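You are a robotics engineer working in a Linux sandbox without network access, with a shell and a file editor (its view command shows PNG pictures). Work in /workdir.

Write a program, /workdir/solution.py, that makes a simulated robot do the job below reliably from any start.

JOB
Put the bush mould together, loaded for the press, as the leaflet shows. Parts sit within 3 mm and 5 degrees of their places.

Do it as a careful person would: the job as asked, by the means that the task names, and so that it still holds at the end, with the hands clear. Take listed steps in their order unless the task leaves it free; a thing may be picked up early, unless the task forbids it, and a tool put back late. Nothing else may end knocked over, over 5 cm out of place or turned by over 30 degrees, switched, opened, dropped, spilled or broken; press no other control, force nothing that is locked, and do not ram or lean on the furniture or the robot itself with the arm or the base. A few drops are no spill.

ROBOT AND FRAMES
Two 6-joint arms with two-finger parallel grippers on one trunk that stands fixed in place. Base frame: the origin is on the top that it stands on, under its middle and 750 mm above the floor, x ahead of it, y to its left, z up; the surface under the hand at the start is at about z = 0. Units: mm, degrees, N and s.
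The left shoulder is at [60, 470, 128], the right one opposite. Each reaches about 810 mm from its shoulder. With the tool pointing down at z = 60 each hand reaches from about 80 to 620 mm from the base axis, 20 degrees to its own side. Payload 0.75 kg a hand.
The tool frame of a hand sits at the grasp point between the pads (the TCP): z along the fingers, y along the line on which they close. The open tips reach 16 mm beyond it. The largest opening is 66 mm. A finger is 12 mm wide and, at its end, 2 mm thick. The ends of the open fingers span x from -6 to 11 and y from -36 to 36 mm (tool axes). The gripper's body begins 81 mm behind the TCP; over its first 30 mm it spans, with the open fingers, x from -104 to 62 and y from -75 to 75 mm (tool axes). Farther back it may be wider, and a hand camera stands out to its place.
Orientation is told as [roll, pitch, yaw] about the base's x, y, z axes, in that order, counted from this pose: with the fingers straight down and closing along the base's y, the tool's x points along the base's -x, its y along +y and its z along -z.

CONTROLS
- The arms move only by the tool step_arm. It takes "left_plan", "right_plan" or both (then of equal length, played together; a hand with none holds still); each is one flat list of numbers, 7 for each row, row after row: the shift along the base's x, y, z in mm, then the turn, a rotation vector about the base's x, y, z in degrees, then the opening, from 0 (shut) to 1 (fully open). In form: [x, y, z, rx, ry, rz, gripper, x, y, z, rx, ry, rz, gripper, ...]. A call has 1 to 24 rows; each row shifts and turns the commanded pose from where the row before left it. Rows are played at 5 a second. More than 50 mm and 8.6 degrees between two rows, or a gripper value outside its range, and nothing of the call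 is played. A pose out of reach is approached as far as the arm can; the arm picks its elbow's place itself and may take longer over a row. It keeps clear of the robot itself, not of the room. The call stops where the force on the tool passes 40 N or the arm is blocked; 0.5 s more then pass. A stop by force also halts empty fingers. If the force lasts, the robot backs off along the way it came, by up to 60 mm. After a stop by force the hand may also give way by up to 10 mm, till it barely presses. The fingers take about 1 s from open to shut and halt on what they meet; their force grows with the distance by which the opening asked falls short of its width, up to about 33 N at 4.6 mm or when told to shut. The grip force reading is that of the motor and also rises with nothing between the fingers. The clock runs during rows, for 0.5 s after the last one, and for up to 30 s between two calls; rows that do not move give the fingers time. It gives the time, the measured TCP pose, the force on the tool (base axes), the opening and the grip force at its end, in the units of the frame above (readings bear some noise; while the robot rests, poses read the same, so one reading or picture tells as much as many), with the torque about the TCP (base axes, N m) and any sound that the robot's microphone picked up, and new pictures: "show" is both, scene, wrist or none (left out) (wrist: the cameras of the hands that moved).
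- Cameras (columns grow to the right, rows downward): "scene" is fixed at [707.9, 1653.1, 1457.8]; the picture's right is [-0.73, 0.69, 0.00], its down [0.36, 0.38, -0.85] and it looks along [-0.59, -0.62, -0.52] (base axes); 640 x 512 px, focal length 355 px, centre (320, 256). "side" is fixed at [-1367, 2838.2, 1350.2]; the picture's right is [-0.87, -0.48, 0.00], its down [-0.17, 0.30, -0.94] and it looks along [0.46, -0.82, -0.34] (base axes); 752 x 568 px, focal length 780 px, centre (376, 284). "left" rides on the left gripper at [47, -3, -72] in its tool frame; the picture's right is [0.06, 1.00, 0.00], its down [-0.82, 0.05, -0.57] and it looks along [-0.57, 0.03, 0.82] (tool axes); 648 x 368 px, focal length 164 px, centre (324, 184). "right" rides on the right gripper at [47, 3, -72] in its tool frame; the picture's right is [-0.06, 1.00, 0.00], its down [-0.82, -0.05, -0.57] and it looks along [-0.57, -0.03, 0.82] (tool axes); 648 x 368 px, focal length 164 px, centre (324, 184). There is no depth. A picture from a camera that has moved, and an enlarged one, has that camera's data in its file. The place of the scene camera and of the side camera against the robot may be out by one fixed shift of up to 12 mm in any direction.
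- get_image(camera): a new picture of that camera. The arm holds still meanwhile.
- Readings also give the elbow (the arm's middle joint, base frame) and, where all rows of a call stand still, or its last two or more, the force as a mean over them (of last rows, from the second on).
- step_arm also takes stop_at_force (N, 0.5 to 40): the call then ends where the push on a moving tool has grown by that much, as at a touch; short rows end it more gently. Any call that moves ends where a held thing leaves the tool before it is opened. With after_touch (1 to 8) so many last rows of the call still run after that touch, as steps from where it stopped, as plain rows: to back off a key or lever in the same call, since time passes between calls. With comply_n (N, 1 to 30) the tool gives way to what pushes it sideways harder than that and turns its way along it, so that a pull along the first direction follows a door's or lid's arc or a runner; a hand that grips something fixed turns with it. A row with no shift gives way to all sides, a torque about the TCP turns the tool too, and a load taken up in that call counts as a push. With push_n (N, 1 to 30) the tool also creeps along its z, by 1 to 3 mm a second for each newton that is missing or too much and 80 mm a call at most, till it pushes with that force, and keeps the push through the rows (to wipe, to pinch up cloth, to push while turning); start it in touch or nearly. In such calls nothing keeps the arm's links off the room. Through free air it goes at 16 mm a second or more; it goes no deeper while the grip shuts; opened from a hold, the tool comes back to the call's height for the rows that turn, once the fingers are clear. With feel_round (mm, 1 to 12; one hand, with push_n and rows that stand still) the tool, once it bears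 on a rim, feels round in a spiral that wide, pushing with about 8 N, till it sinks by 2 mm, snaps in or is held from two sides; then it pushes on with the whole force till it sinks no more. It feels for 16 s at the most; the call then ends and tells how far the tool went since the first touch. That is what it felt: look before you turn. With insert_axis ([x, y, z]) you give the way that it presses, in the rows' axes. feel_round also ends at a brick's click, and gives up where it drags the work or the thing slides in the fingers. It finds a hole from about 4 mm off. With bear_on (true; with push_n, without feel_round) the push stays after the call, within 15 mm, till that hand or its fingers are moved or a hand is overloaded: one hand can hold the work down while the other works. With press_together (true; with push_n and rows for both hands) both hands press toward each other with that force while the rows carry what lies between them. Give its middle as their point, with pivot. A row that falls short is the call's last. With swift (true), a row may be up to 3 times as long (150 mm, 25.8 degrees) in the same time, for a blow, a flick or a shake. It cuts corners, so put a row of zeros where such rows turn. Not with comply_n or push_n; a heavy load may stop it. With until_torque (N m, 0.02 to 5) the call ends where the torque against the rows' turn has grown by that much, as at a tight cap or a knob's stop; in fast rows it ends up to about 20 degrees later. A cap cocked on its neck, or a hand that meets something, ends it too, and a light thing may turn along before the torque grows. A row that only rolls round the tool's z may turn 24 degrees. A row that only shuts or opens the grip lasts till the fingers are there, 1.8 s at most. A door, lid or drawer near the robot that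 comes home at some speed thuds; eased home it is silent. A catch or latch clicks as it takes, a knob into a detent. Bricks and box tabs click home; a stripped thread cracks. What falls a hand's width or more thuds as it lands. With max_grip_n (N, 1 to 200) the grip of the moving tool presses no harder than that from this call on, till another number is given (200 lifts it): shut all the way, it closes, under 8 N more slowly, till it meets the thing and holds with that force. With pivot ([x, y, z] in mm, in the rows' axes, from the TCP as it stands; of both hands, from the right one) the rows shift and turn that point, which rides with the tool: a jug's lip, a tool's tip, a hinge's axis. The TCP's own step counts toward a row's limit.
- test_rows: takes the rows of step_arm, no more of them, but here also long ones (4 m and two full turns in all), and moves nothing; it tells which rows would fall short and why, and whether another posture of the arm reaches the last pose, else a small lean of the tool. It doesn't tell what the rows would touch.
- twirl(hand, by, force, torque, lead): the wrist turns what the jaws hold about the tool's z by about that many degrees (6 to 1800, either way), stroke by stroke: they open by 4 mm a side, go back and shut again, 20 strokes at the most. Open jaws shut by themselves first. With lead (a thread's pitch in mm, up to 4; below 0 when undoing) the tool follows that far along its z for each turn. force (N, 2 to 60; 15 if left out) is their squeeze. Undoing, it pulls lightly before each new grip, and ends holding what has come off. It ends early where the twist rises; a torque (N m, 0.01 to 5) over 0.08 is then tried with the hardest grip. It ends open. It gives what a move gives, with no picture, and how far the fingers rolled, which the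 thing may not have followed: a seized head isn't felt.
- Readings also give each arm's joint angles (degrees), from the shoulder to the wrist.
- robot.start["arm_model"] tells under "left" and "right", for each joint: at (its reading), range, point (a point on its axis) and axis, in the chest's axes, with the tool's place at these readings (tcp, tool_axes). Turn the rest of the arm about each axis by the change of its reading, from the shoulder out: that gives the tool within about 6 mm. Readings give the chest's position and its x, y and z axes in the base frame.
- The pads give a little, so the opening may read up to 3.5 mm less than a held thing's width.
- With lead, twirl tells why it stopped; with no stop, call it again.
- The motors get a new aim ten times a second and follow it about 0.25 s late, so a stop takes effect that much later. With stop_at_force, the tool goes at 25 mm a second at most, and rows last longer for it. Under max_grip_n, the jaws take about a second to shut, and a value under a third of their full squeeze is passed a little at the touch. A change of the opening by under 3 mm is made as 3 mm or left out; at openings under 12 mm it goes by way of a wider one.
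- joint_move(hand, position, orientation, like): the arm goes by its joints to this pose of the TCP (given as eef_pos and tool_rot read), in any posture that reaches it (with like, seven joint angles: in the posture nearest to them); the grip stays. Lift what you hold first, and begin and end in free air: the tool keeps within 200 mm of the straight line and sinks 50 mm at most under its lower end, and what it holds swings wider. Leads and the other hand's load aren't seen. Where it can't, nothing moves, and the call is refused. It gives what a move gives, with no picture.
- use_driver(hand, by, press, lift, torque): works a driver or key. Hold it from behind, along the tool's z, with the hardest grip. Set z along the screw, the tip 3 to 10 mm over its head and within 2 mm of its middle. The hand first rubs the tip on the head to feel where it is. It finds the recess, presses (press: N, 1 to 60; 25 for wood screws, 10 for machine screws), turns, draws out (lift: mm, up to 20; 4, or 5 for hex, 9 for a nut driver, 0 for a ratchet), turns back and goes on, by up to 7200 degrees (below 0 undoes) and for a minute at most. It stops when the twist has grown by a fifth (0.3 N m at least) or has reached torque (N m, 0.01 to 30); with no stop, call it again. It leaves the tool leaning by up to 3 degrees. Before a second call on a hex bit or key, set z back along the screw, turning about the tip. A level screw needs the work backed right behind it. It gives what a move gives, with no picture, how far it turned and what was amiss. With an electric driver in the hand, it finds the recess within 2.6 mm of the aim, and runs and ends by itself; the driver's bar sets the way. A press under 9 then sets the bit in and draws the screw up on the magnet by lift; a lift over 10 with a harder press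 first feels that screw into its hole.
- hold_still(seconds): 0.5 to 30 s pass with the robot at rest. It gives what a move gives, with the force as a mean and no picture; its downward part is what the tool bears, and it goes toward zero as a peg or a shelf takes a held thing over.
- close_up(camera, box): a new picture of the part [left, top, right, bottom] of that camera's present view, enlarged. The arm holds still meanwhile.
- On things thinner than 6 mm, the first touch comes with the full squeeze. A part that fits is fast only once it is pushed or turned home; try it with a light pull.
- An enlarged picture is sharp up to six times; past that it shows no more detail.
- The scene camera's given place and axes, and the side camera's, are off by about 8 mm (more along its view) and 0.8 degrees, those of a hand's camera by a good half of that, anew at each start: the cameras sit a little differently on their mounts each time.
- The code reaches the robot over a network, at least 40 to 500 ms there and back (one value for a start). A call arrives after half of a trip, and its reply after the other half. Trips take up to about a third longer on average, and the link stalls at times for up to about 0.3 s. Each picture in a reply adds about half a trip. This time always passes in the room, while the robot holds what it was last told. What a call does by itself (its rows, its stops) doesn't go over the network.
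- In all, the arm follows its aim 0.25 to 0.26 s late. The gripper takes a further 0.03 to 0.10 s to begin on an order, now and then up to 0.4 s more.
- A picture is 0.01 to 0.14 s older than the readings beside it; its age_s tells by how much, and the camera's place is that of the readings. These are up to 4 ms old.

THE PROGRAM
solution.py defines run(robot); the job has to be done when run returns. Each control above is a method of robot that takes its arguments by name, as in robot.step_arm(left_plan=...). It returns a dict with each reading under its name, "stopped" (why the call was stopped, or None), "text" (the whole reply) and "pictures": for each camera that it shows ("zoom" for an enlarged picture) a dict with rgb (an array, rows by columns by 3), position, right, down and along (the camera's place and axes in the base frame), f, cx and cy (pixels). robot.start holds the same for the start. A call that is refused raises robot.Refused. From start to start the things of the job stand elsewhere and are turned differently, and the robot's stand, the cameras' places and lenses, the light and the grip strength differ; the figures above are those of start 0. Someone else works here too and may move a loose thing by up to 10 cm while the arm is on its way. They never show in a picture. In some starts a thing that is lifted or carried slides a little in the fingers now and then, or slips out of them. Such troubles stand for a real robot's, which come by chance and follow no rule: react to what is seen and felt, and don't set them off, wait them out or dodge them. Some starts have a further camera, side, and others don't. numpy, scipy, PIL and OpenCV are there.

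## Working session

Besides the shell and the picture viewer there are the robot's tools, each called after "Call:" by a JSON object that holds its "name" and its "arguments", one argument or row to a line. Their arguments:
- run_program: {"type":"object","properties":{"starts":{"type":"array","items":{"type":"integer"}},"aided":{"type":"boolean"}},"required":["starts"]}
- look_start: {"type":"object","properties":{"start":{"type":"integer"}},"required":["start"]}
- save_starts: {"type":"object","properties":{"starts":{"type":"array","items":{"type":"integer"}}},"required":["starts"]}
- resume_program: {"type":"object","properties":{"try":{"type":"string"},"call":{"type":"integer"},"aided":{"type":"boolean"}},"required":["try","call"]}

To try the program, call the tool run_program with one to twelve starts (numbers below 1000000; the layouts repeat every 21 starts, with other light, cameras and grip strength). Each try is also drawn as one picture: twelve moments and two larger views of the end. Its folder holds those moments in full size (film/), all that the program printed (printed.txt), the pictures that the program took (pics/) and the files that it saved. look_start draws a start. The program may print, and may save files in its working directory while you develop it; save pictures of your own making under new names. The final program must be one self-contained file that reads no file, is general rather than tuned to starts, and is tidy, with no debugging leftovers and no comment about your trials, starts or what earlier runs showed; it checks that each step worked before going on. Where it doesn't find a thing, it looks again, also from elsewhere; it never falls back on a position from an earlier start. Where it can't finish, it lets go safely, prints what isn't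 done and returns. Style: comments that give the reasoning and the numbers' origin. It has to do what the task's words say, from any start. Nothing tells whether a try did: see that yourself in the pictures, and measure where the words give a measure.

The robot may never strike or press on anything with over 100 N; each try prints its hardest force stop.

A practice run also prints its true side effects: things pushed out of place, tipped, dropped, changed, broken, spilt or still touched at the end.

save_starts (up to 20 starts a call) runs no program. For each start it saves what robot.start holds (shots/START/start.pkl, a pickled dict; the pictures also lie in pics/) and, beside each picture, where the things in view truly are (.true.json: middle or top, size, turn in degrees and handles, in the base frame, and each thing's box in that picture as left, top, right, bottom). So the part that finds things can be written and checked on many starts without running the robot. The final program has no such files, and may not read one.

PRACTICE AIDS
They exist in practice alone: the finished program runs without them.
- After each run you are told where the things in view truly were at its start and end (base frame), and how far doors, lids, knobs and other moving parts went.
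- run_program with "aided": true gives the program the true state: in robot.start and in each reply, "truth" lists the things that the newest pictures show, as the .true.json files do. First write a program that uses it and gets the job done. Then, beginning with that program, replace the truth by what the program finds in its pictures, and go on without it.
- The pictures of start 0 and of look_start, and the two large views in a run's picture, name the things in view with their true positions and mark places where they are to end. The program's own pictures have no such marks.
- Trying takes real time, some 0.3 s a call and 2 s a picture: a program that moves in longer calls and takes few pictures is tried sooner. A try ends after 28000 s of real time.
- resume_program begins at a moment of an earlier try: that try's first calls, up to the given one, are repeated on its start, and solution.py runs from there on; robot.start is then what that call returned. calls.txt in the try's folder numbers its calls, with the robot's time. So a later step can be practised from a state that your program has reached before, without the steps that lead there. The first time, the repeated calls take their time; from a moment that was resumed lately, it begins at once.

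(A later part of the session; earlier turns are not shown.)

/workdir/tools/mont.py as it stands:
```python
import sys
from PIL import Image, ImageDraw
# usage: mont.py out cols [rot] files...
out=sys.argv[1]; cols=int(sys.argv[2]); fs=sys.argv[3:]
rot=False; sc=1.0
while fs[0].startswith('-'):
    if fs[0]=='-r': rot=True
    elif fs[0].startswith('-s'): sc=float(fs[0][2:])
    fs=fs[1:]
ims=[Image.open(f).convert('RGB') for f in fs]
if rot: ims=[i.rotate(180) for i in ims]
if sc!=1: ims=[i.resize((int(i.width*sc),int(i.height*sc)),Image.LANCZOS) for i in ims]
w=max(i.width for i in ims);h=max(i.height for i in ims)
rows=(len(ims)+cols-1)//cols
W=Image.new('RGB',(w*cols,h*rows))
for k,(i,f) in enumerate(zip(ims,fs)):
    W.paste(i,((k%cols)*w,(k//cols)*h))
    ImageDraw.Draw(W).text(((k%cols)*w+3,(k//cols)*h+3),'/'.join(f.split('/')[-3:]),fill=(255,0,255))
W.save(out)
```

View /workdir/start0/pics/000_scene.png

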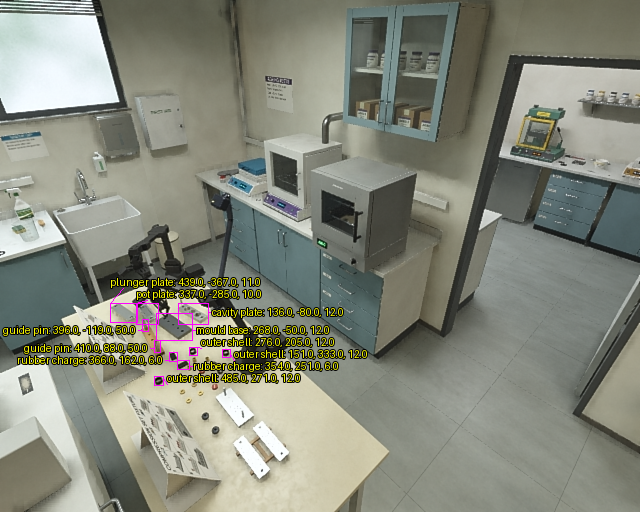

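View /workdir/start0/pics/000_left.png

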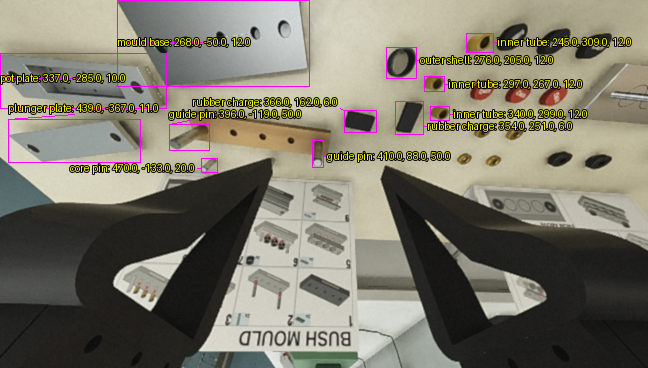

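```bash
cd /workdir && cat tools/lay.py; ls shots/0 shots/0/pics runs/004_start0; python3 -c "
import json
d=json.load(open('shots/0/pics/000_scene.true.json'))
print(type(d)); print(json.dumps(d)[:3000])
"
```

```text
import json,glob,pickle,numpy as np,cv2
col={'mould base':(90,90,90),'guide pin':(255,0,0),'core pin':(255,0,255),'inner tube':(0,180,220),'outer shell':(0,0,0),'cavity plate':(0,160,0),'pot plate':(200,120,0),'plunger plate':(0,0,255),'rubber charge':(60,60,120)}
tiles=[]
for s in range(20):
    th={}
    for f in glob.glob(f'shots/{s}/pics/*.true.json'):
        for t in json.load(open(f))['things']: th[(t['name'],tuple(t['centre']))]=t
    im=np.full((340,480,3),255,np.uint8)
    P=lambda x,y:(int(240-y*0.42),int(310-x*0.42))
    for t in th.values():
        c=t['centre'];sz=t['size'];a=np.radians(t['yaw'])
        k=col.get(t['name'],(180,180,180))
        if sz[0]==sz[1]: cv2.circle(im,P(*c[:2]),max(2,int(sz[0]*.21)),k,-1)
        else:
            pts=[P(c[0]+i*sz[0]/2*np.cos(a)-j*sz[1]/2*np.sin(a),c[1]+i*sz[0]/2*np.sin(a)+j*sz[1]/2*np.cos(a)) for i,j in((1,1),(1,-1),(-1,-1),(-1,1))]
            cv2.polylines(im,[np.array(pts)],True,k,2)
    d=pickle.load(open(f'shots/{s}/start.pkl','rb'))
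    for h in('left','right'):
        p=d['arm_model'][h]['point'][0]
        cv2.circle(im,P(p[0],p[1]),20,(150,150,150),1)
        cv2.drawMarker(im,P(*d[h+'_eef_pos'][:2]),(0,0,0))
    cv2.drawMarker(im,P(0,0),(0,0,255))
    cv2.putText(im,str(s)+' n=%d'%len(th),(5,20),0,.6,(0,0,0),1); cv2.rectangle(im,(0,0),(479,339),(0,0,0))
    tiles.append(im)
    print(s,d['left_eef_pos'],d['left_tool_rot'],d['right_eef_pos'],d['right_tool_rot'],d['chest position'],d['arm_model']['left']['point'][0],[ (k,v['f']) for k,v in d['pictures'].items()], d['pictures']['scene']['position'])
cv2.imwrite('/tmp/v.png',np.vstack([np.hstack(tiles[i*4:i*4+4]) for i in range(5)]))
runs/004_start0:
a0.png
a1.png
a2.png
b0.png
b1.png
b2.png
b3.png
b4.png
b5.png
c0.png
c1.png
c2.png
calls.txt
d0.png
d1.png
d2.png
e0.png
e1.png
f0.png
f1.png
f2.png
film
film.png
pics
printed.txt
solution.py

shots/0:
pics
start.pkl

shots/0/pics:
000_left.json
000_left.png
000_left.true.json
000_right.json
000_right.png
000_right.true.json
000_scene.json
000_scene.png
000_scene.true.json
000_side.json
000_side.png
000_side.true.json
<class 'dict'>
{"time_s": 0.0, "things": [{"name": "mould base", "centre": [268.0, -50.0, 12.0], "size": [220.0, 90.0, 24.0], "yaw": -80.0, "tilt": 0, "foot_top_z": [0.0, 24.0], "box": [156, 313, 192, 340]}, {"name": "guide pin", "centre": [410.0, 88.0, 50.0], "size": [16.0, 16.0, 87.0], "yaw": -94.0, "tilt": 0, "foot_top_z": [6.0, 93.0], "box": [154, 340, 160, 352]}, {"name": "guide pin", "centre": [396.0, -119.0, 50.0], "size": [16.0, 16.0, 87.0], "yaw": -94.0, "tilt": 0, "foot_top_z": [6.0, 93.0], "box": [142, 319, 148, 331]}, {"name": "core pin", "centre": [470.0, -133.0, 20.0], "size": [12.0, 12.0, 40.0], "yaw": -92.0, "tilt": 0, "foot_top_z": [0.0, 41.0]}, {"name": "inner tube", "centre":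 [340.0, 299.0, 12.0], "size": [19.0, 19.0, 24.0], "yaw": -71.0, "tilt": 0, "foot_top_z": [0.0, 24.0]}, {"name": "outer shell", "centre": [485.0, 271.0, 12.0], "size": [36.0, 36.0, 24.0], "yaw": -179.0, "tilt": 0, "foot_top_z": [0.0, 24.0], "box": [154, 376, 163, 385]}, {"name": "inner tube", "centre": [297.0, 267.0, 12.0], "size": [19.0, 19.0, 24.0], "yaw": -11.0, "tilt": 0, "foot_top_z": [0.0, 24.0]}, {"name": "outer shell", "centre": [276.0, 205.0, 12.0], "size": [36.0, 36.0, 24.0], "yaw": 104.0, "tilt": 0, "foot_top_z": [0.0, 24.0], "box": [189, 347, 197, 355]}, {"name": "core pin", "centre": [139.0, -224.0, 20.0], "size": [12.0, 12.0, 40.0], "yaw": 111.0, "tilt": 0, "foot_top_z": [0.0, 41.0]}, {"name": "inner tube", "centre": [245.0, 309.0, 12.0], "size": [19.0, 19.0, 24.0], "yaw": 106.0, "tilt": 0, "foot_top_z": [0.0, 24.0]}, {"name": "outer shell", "centre": [151.0, 333.0, 12.0], "size": [36.0, 36.0, 24.0], "yaw": 77.0, "tilt": 0, "foot_top_z": [0.0, 24.0], "box": [222, 349, 230, 357]}, {"name": "cavity plate", "centre": [136.0, -80.0, 12.0], "size": [204.0, 56.0, 24.0], "yaw": -77.0, "tilt": 0, "foot_top_z": [0.0, 24.0], "box": [178, 303, 208, 324]}, {"name": "pot plate", "centre": [337.0, -285.0, 10.0], "size": [204.0, 56.0, 20.0], "yaw": -90.0, "tilt": 0, "foot_top_z": [0.0, 20.0], "box": [136, 303, 158, 324]}, {"name": "rubber charge", "centre": [354.0, 251.0, 6.0], "size": [52.0, 29.0, 12.0], "yaw": 177.0, "tilt": 0, "foot_top_z": [0.0, 12.0], "box": [177, 360, 189, 369]}, {"name": "rubber charge", "centre": [366.0, 162.0, 6.0], "size": [52.0, 29.0, 12.0], "yaw": -98.0, "tilt": 0, "foot_top_z": [0.0, 12.0], "box": [169, 352, 177, 361]}, {"name": "plunger plate", "centre": [439.0, -367.0, 11.0], "size": [204.0, 56.0, 22.0], "yaw": 101.0, "tilt": 0, "foot_top_z":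 [0.0, 22.0], "box": [110, 303, 137, 322]}]}
```

```bash
cd /workdir && python3 tools/lay.py | cut -c1-260; python3 tools/mont.py /tmp/m.png 4 -s0.75 runs/004_start0/[a-f]*.png
```

```text
0 [338.8, 97.8, 250.2] [0.7, 0.5, -0.3] [297.6, -190.9, 268.1] [-0.5, 0.4, 0.2] [0.2, -0.1, 127.9] [60.0, 470.0, -48.0] [('scene', 355.3), ('right', 163.5), ('left', 163.5), ('side', 780.3)] [ 707.9 1653.1 1457.8]
1 [423.0, 296.2, 216.7] [0.4, 0.8, -0.1] [350.2, -47.5, 215.6] [-0.8, 0.5, 0.2] [0.1, 0.0, 128.0] [60.0, 470.0, -48.0] [('scene', 264.8), ('right', 163.5), ('left', 163.5), ('side', 396.4)] [-9.440e+01 -6.000e-01  6.223e+02]
2 [322.9, 141.9, 250.3] [0.7, 0.5, -0.2] [322.5, -142.7, 240.0] [-0.8, 0.5, 0.2] [-0.0, -0.2, 128.1] [60.0, 470.0, -48.0] [('scene', 294.5), ('right', 163.5), ('left', 163.5), ('side', 464.0)] [-85.5   0.  629. ]
3 [319.8, 148.4, 216.7] [0.7, 0.6, -0.3] [337.3, -102.3, 216.6] [-0.5, 0.6, 0.4] [-0.0, 0.1, 128.1] [60.0, 470.0, -48.0] [('scene', 325.7), ('right', 163.5), ('left', 163.5), ('side', 471.5)] [-89.6 -14.9 627. ]
4 [353.0, 222.7, 217.4] [0.5, 0.6, -0.2] [342.2, -85.9, 215.7] [-0.8, 0.6, 0.2] [-0.1, -0.1, 127.9] [60.0, 470.0, -48.0] [('scene', 279.0), ('right', 163.5), ('left', 163.5), ('side', 399.0)] [-92.1  -5.9 624. ]
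5 [335.6, 108.3, 259.9] [0.8, 0.6, -0.2] [318.5, -152.2, 237.3] [-0.7, 0.5, 0.2] [-0.2, 0.1, 128.0] [60.0, 470.0, -48.0] [('scene', 285.6), ('right', 163.5), ('left', 163.5), ('side', 403.1)] [-8.700e+01  6.000e-01  6.279e+02]
6 [342.9, 81.0, 215.7] [0.8, 0.5, -0.3] [302.1, -183.0, 266.3] [-0.5, 0.5, 0.3] [-0.1, -0.0, 128.0] [60.0, 470.0, -48.0] [('scene', 266.4), ('right', 163.5), ('left', 163.5), ('side', 456.6)] [-83.2  -7.5 631.4]
7 [281.7, 59.2, 266.2] [0.9, 0.5, -0.4] [345.8, -233.8, 260.1] [-0.5, 0.6, 0.2] [0.0, -0.1, 128.1] [60.0, 470.0, -48.0] [('scene', 256.8), ('right', 163.5), ('left', 163.5), ('side', 601.2)] [-80.1 -17.6 635.8]
8 [288.2, 7.1, 215.4] [0.9, 0.4, -0.3] [344.2, -234.9, 217.4] [-0.3, 0.8, 0.2] [-0.1, 0.2, 128.0] [60.0, 470.0, -48.0] [('scene', 247.2), ('right', 163.5), ('left', 163.5)] [-93.3  -6.6 623.3]
9 [339.7, 92.4, 217.0] [0.7, 0.6, -0.3] [368.6, -268.2, 218.6] [-0.6, 0.5, 0.2] [-0.0, -0.0, 128.0] [60.0, 470.0, -48.0] [('scene', 293.4), ('right', 163.5), ('left', 163.5), ('side', 463.5)] [-88.4  -8.5 627.1]
10 [322.4, 142.4, 216.8] [0.6, 0.6, -0.3] [318.4, -151.9, 217.0] [-0.7, 0.5, 0.2] [-0.1, -0.2, 128.1] [60.0, 470.0, -48.0] [('scene', 316.0), ('right', 163.5), ('left', 163.5), ('side', 555.1)] [-90.   -2.5 625.5]
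11 [327.9, 129.6, 259.6] [0.7, 0.5, -0.3] [309.1, -169.9, 243.2] [-0.7, 0.5, 0.2] [0.2, -0.2, 127.9] [60.0, 470.0, -48.0] [('scene', 275.5), ('right', 163.5), ('left', 163.5), ('side', 612.7)] [-85.4  -7.3 629.5]
12 [336.6, 102.8, 216.2] [0.8, 0.5, -0.4] [315.9, -157.0, 248.9] [-0.7, 0.5, 0.3] [-0.2, 0.2, 127.9] [60.0, 470.0, -48.0] [('scene', 380.1), ('right', 163.5), ('left', 163.5), ('side', 780.3)] [ 933.3 1567.8 1113.4]
13 [332.5, 117.3, 240.6] [0.7, 0.5, -0.3] [299.2, -187.9, 250.8] [-0.6, 0.5, 0.2] [0.0, -0.2, 128.1] [60.0, 470.0, -48.0] [('scene', 426.2), ('right', 163.5), ('left', 163.5), ('side', 780.3)] [ 948.1 2167.9 1524.3]
14 [327.6, 131.3, 270.4] [0.7, 0.5, -0.3] [321.1, -144.3, 216.6] [-0.7, 0.7, 0.2] [-0.1, -0.1, 128.0] [60.0, 470.0, -48.0] [('scene', 290.5), ('right', 163.5), ('left', 163.5), ('side', 492.9)] [-74.4   4.1 640. ]
15 [345.5, 69.9, 215.7] [0.8, 0.5, -0.3] [375.9, -282.6, 266.2] [-0.3, 0.7, 0.1] [-0.1, -0.1, 128.0] [60.0, 470.0, -48.0] [('scene', 246.0), ('right', 163.5), ('left', 163.5), ('side', 410.9)] [-84.3 -14.8 631.4]
16 [369.9, 192.8, 217.3] [0.7, 0.7, -0.3] [322.1, -142.1, 218.2] [-0.6, 0.6, 0.3] [-0.1, -0.0, 128.0] [60.0, 470.0, -48.0] [('scene', 254.1), ('right', 163.5), ('left', 163.5), ('side', 439.5)] [-91.4   5.8 624.5]
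17 [331.2, 119.9, 216.0] [0.8, 0.6, -0.3] [323.7, -139.9, 264.9] [-0.7, 0.5, 0.2] [0.1, -0.1, 128.0] [60.0, 470.0, -48.0] [('scene', 499.5), ('right', 163.5), ('left', 163.5), ('side', 780.3)] [1243.3 1495.2 1525.6]
18 [400.2, 291.9, 216.9] [0.5, 0.7, -0.2] [345.5, -69.7, 215.7] [-0.8, 0.6, 0.2] [0.1, 0.0, 127.9] [60.0, 470.0, -48.0] [('scene', 283.2), ('right', 163.5), ('left', 163.5), ('side', 616.8)] [-86.9  -7.1 628.1]
19 [325.0, 137.2, 237.8] [0.7, 0.5, -0.3] [320.6, -146.4, 216.6] [-0.7, 0.6, 0.2] [0.2, 0.0, 128.0] [60.0, 470.0, -48.0] [('scene', 266.6), ('right', 163.5), ('left', 163.5), ('side', 588.8)] [-84.6  -8.7 630.3]
```

View /tmp/v.png

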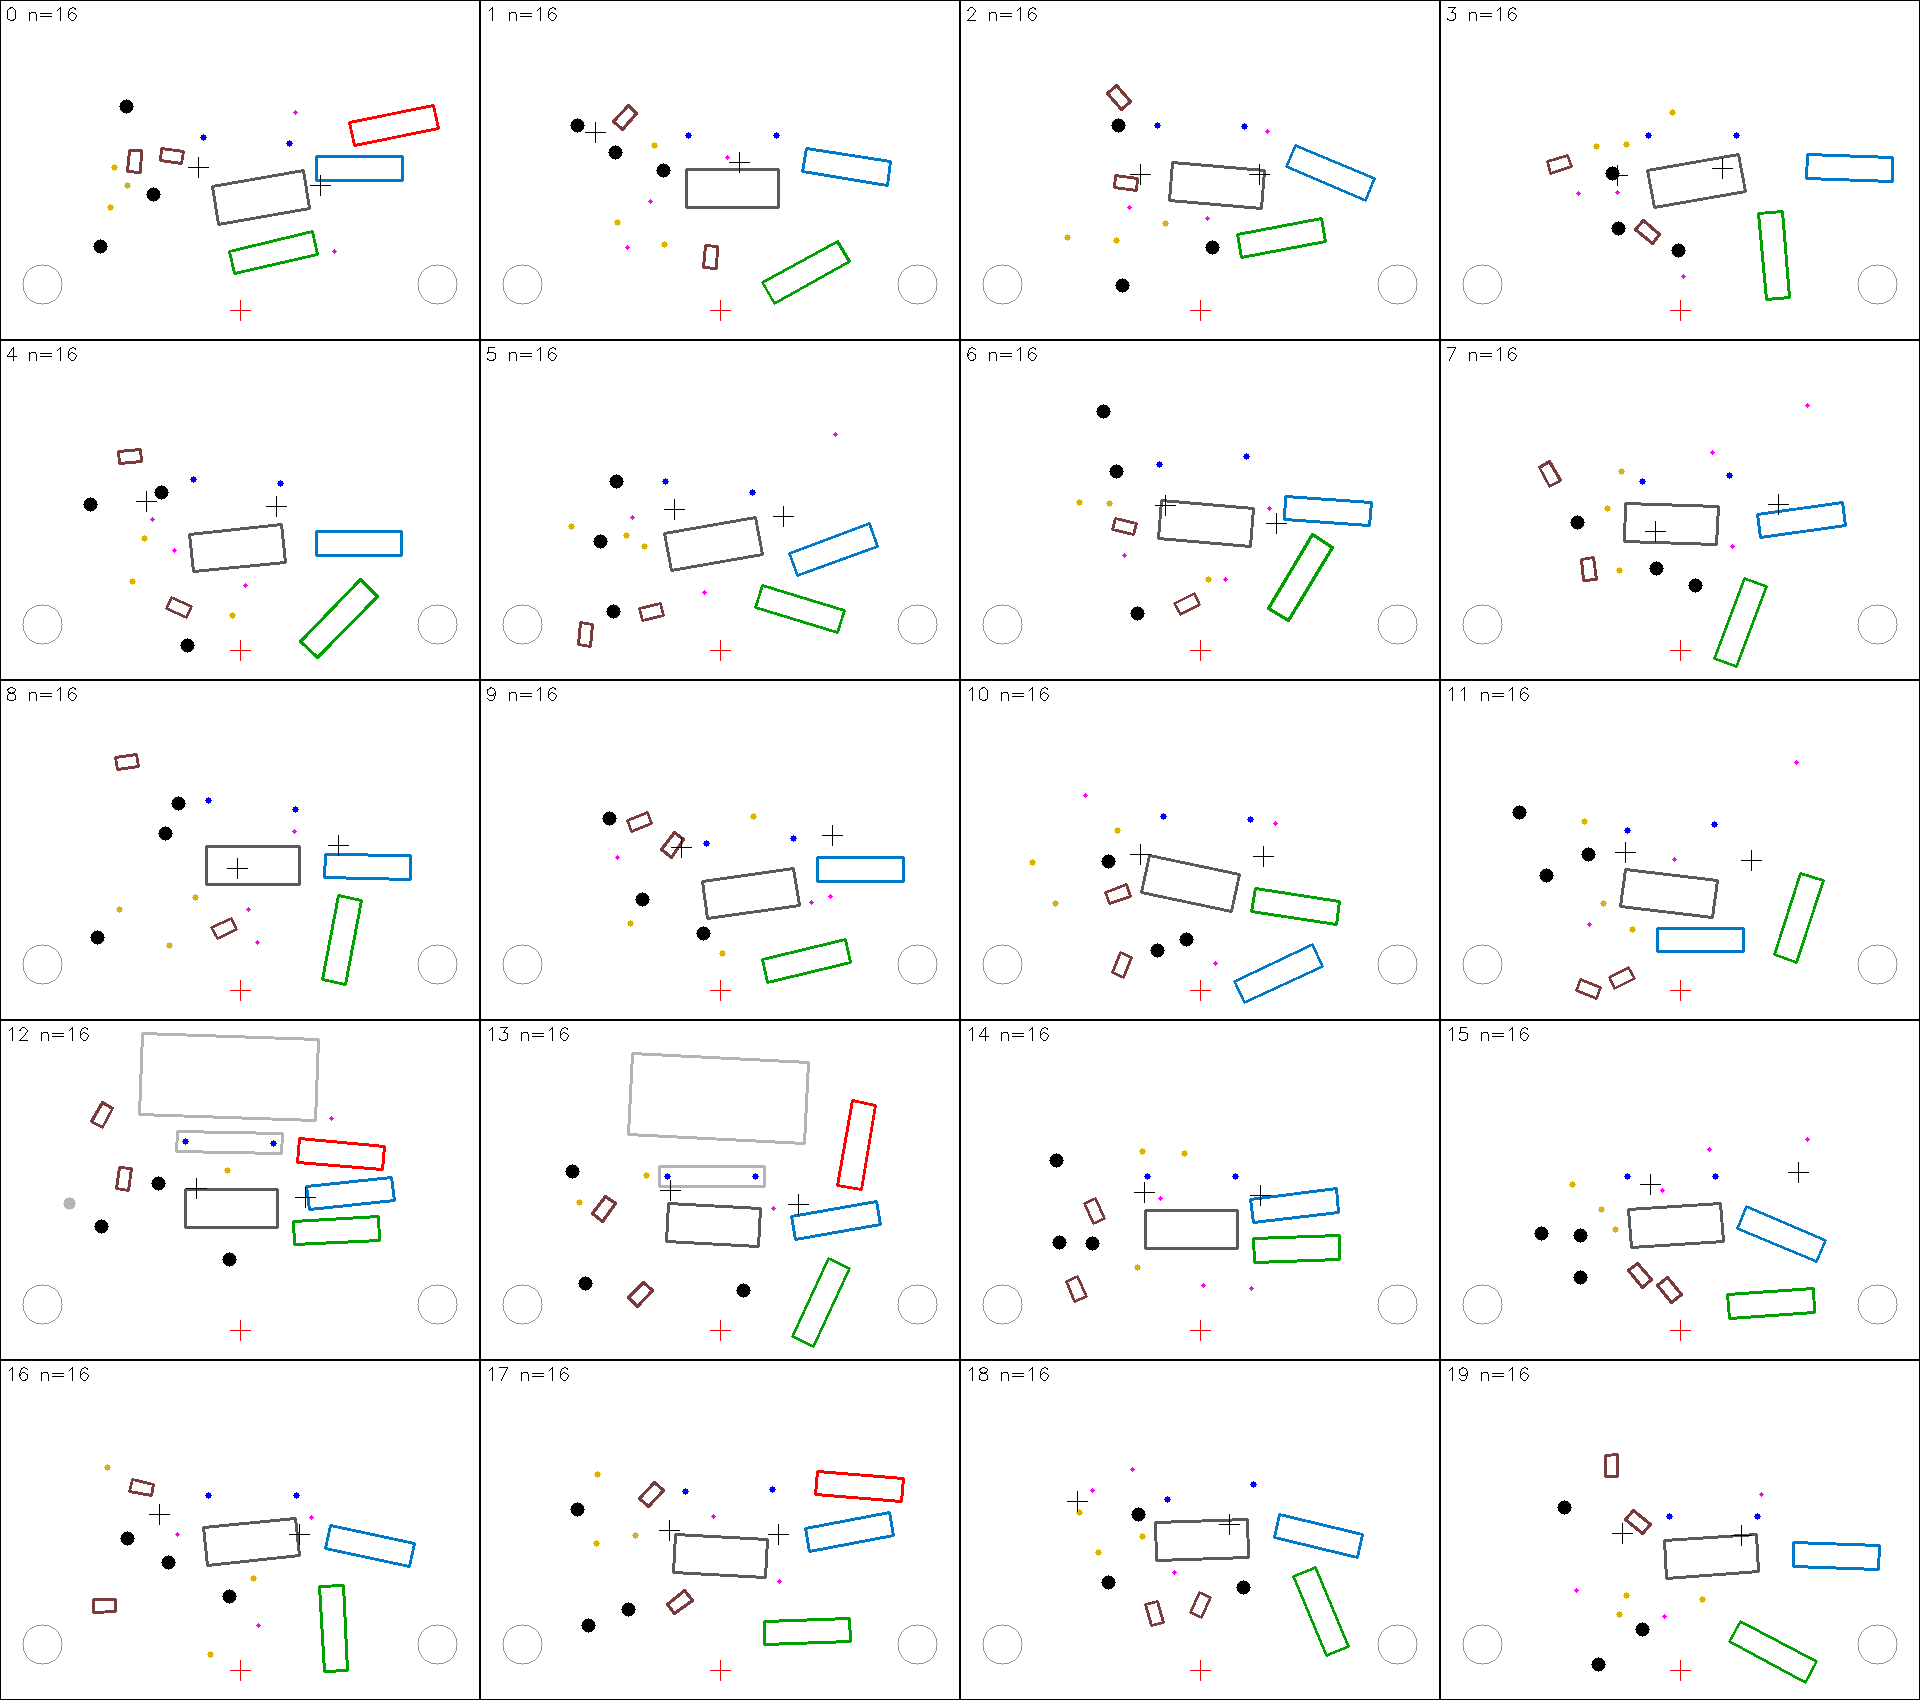

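View /tmp/m.png

```text
read_image /tmp/m.png failed: ret.returncode=1, ret.stderr=b'convert: the picture is 3840x4500 pixels; each side may be at most 4096\n'
```

```bash
cd /workdir && python3 -c "
from PIL import Image;import glob
for f in sorted(glob.glob('runs/004_start0/[a-f]*.png')): print(f,Image.open(f).size)"; python3 tools/mont.py /tmp/m.png 3 runs/004_start0/a[0-2].png runs/004_start0/b[0-5].png runs/004_start0/c[0-2].png runs/004_start0/d[0-2].png runs/004_start0/e[0-1].png runs/004_start0/f[0-2].png
```

```text
runs/004_start0/a0.png (648, 368)
runs/004_start0/a1.png (648, 368)
runs/004_start0/a2.png (648, 368)
runs/004_start0/b0.png (648, 368)
runs/004_start0/b1.png (648, 368)
runs/004_start0/b2.png (648, 368)
runs/004_start0/b3.png (648, 368)
runs/004_start0/b4.png (648, 368)
runs/004_start0/b5.png (648, 368)
runs/004_start0/c0.png (648, 368)
runs/004_start0/c1.png (648, 368)
runs/004_start0/c2.png (648, 368)
runs/004_start0/d0.png (648, 368)
runs/004_start0/d1.png (648, 368)
runs/004_start0/d2.png (648, 368)
runs/004_start0/e0.png (648, 368)
runs/004_start0/e1.png (648, 368)
runs/004_start0/f0.png (648, 368)
runs/004_start0/f1.png (648, 368)
runs/004_start0/f2.png (648, 368)
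runs/004_start0/film.png (1280, 1000)
```

View /tmp/m.png

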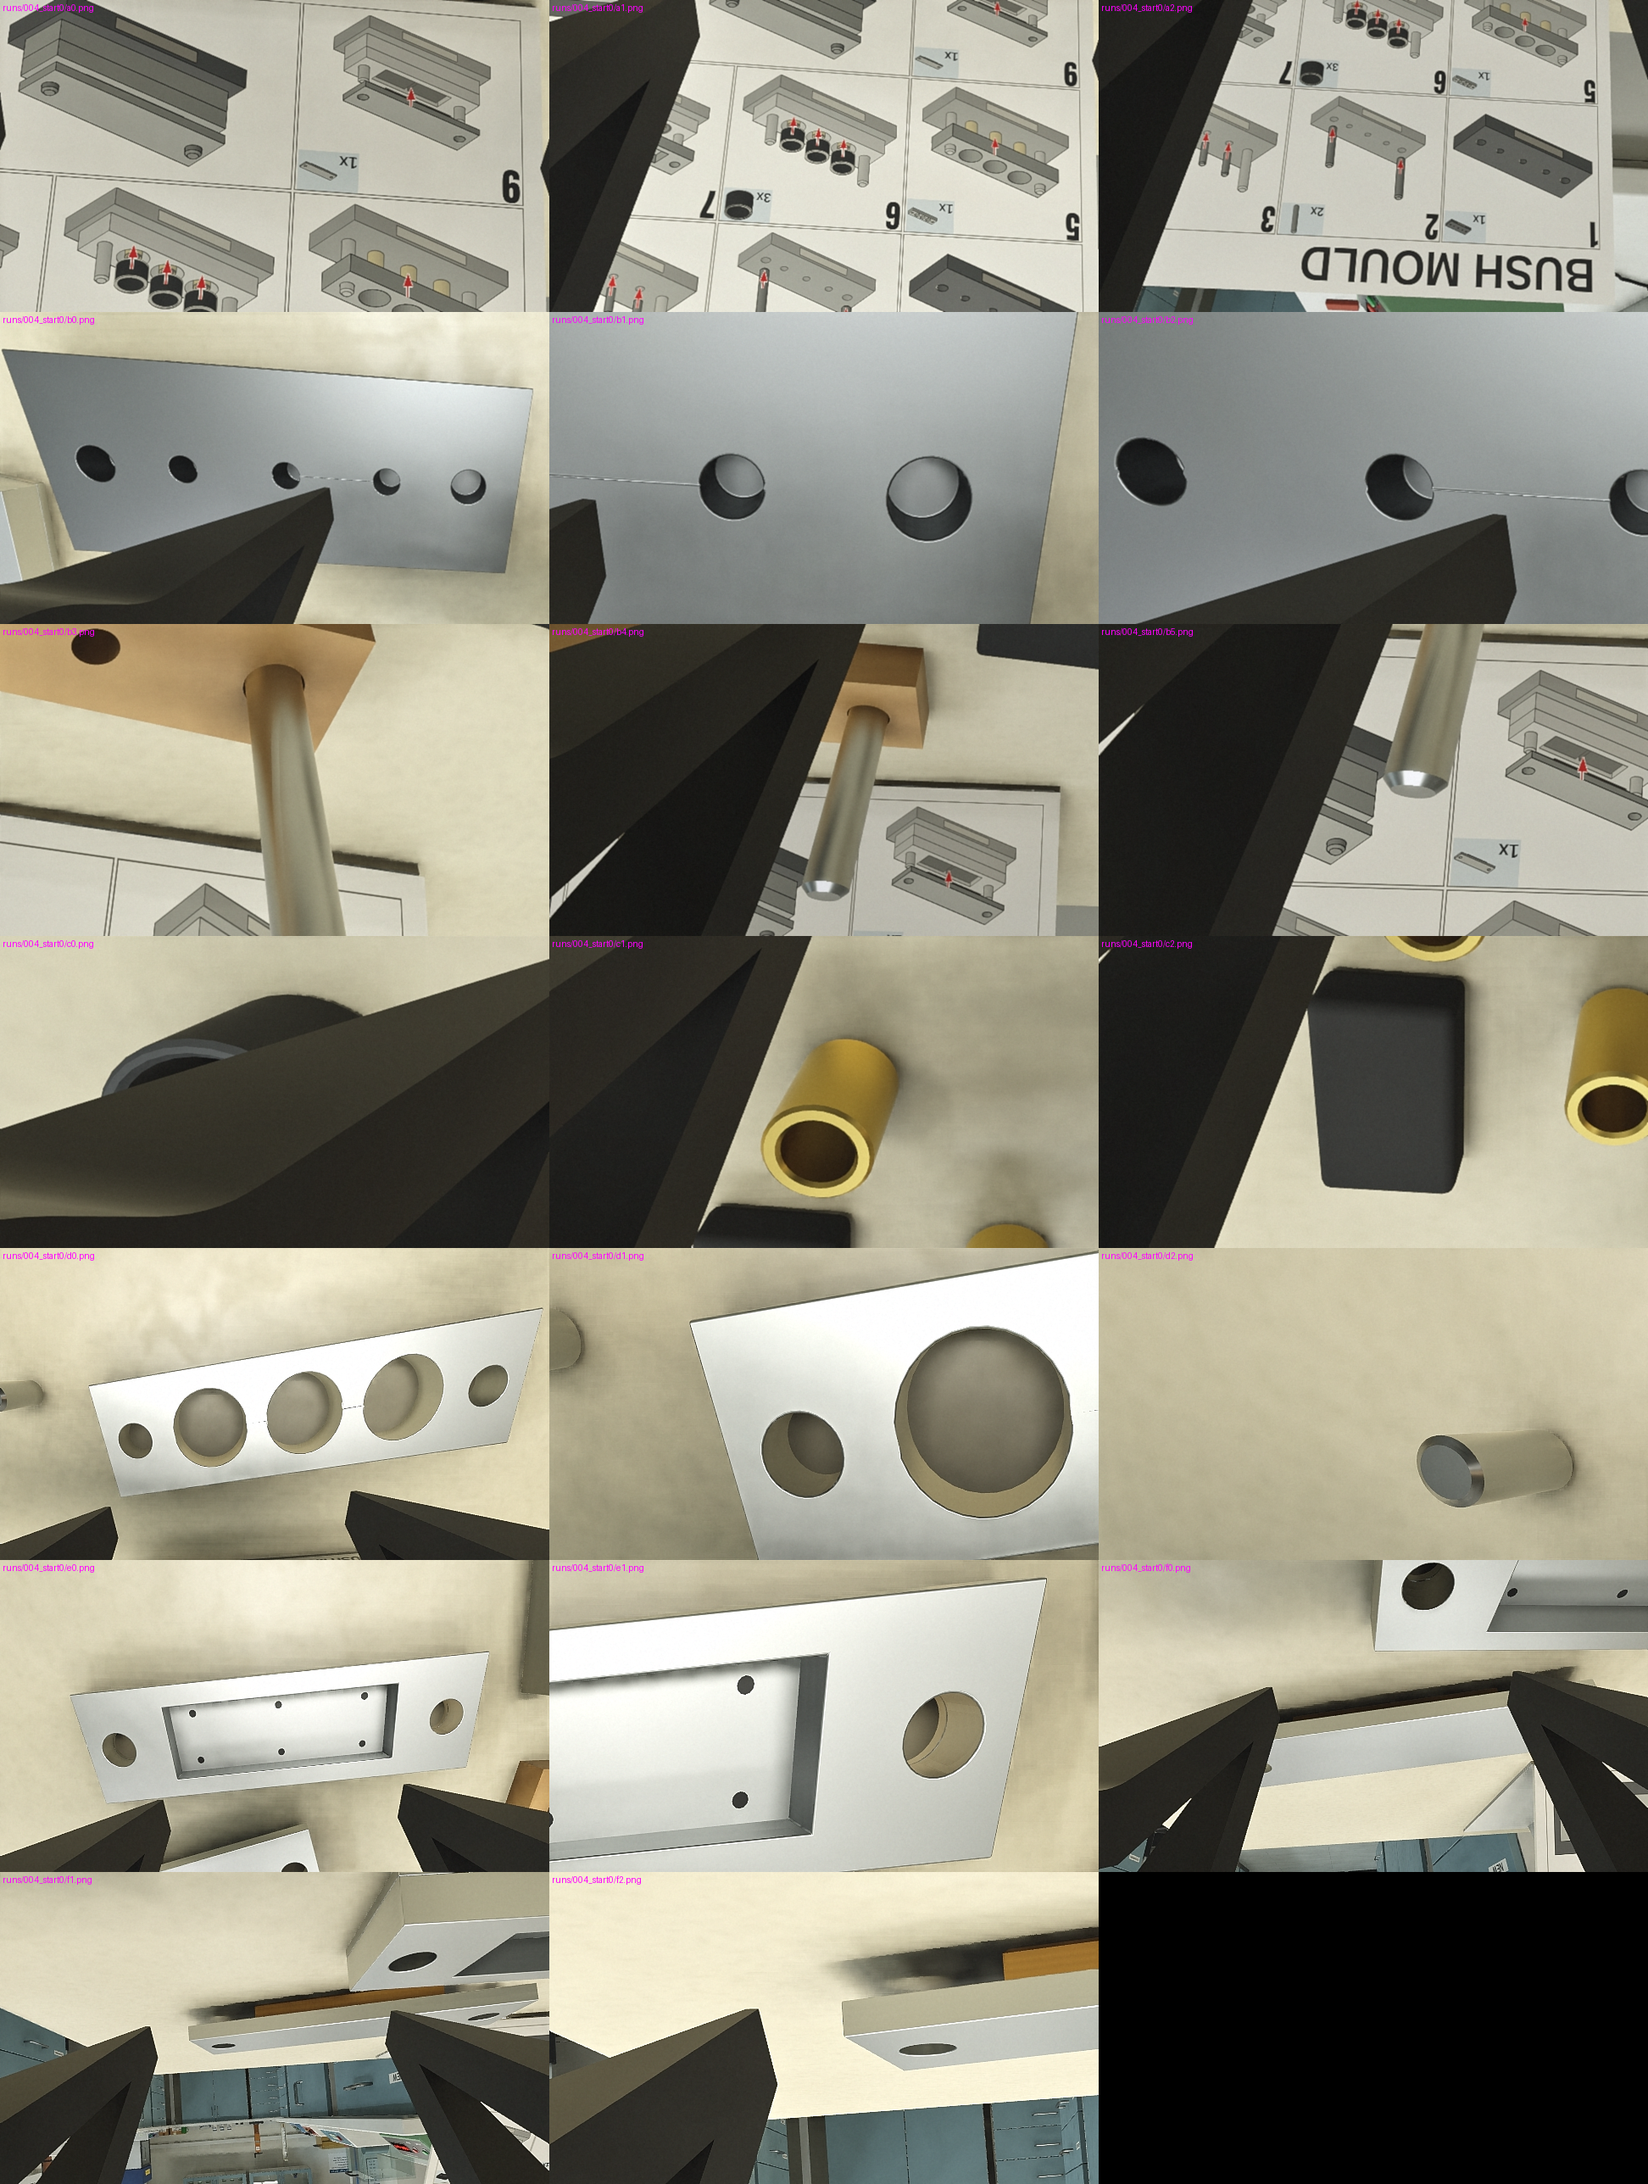

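```bash
cd /workdir && df -h /workdir | tail -1; ls runs/005_start1/pics | head -8; ls runs/005_start1/pics | wc -l; du -sh runs/005_start1/pics; head -c 600 runs/005_start1/calls.txt; python3 - <<'E'
import pickle,json,glob,numpy as np
d=pickle.load(open('shots/0/start.pkl','rb'))
print(d.keys()); print(d['arm_model']['left']['range'])
for s in range(20):
    th={}
    for f in glob.glob(f'shots/{s}/pics/*.true.json'):
        for t in json.load(open(f))['things']: th[(t['name'],tuple(t['centre']))]=t
    for t in th.values():
        if t['name'] not in ('mould base','guide pin','core pin','inner tube','outer shell','cavity plate','pot plate','plunger plate','rubber charge'): print(s,t)
E
tail -30 runs/005_start1/printed.txt | cut -c1-300
```

```text
/dev/vda        252G  1.7G   80G   3% /
000_left.json
000_left.png
000_right.json
000_right.png
000_scene.json
000_scene.png
000_side.json
000_side.png
96
15M	runs/005_start1/pics
1 3.0 s step_arm
2 5.8 s step_arm
3 6.0 s close_up
4 7.8 s step_arm
5 8.0 s close_up
6 10.7 s step_arm
7 10.8 s close_up
8 13.5 s step_arm
9 13.6 s close_up
10 15.9 s step_arm
11 16.0 s close_up
12 18.1 s step_arm
13 18.2 s close_up
14 19.7 s step_arm
15 19.8 s close_up
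16 21.7 s step_arm
17 21.8 s close_up
18 24.3 s step_arm
19 24.4 s close_up
20 26.5 s step_arm
21 26.6 s close_up
22 28.9 s step_arm
23 29.0 s close_up
24 30.9 s step_arm
25 31.0 s close_up
26 33.1 s step_arm
27 33.2 s close_up
28 35.1 s step_arm
29 35.2 s close_up
30 37.1 s step_arm
31 37.2 s close_up
32 38.9 s step_arm
33 39.dict_keys(['stopped', 'text', 'time_s', 'left_eef_pos', 'left_tool_rot', 'left_contact_force', 'left_wrist_torque', 'left_opening', 'left_grasp_force', 'left_joint angles', 'left_elbow', 'right_eef_pos', 'right_tool_rot', 'right_contact_force', 'right_wrist_torque', 'right_opening', 'right_grasp_force', 'right_joint angles', 'right_elbow', 'chest position', 'chest axes', 'pictures', 'arm_model'])
[[-175.0, 175.0], [-104.0, 70.0], [0.0, 0.0], [2.0, 178.0], [-175.0, 175.0], [-105.0, 126.0], [-175.0, 175.0]]
12 {'name': 'pin block', 'centre': [446.0, 25.0, 10.0], 'size': [250.0, 48.0, 20.0], 'yaw': -91.0, 'tilt': 0, 'foot_top_z': [0.0, 20.0], 'box': [212, 149, 351, 180]}
12 {'name': 'leaflet', 'centre': [603.0, 26.0, 133.0], 'size': [420.0, 193.0, 265.0], 'yaw': -92.0, 'tilt': 0, 'foot_top_z': [0.0, 265.0], 'box': [158, 187, 410, 368]}
12 {'name': 'set button', 'centre': [301.0, 407.0, 6.0], 'size': [29.0, 29.0, 12.0], 'yaw': -80.0, 'tilt': 0, 'foot_top_z': [0.0, 13.0], 'box': [516, 69, 548, 93]}
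13 {'name': 'pin block', 'centre': [365.0, 20.0, 10.0], 'size': [250.0, 48.0, 20.0], 'yaw': -90.0, 'tilt': 0, 'foot_top_z': [0.0, 20.0], 'box': [157, 92, 328, 137]}
13 {'name': 'leaflet', 'centre': [551.0, 3.0, 133.0], 'size': [420.0, 193.0, 265.0], 'yaw': -93.0, 'tilt': 0, 'foot_top_z': [0.0, 265.0], 'box': [50, 152, 371, 368]}
/workdir/runs/005_start1 2
t 46.00251269340515
t 81.35760641098022
t 125.84691500663757
t 164.14916062355042
```

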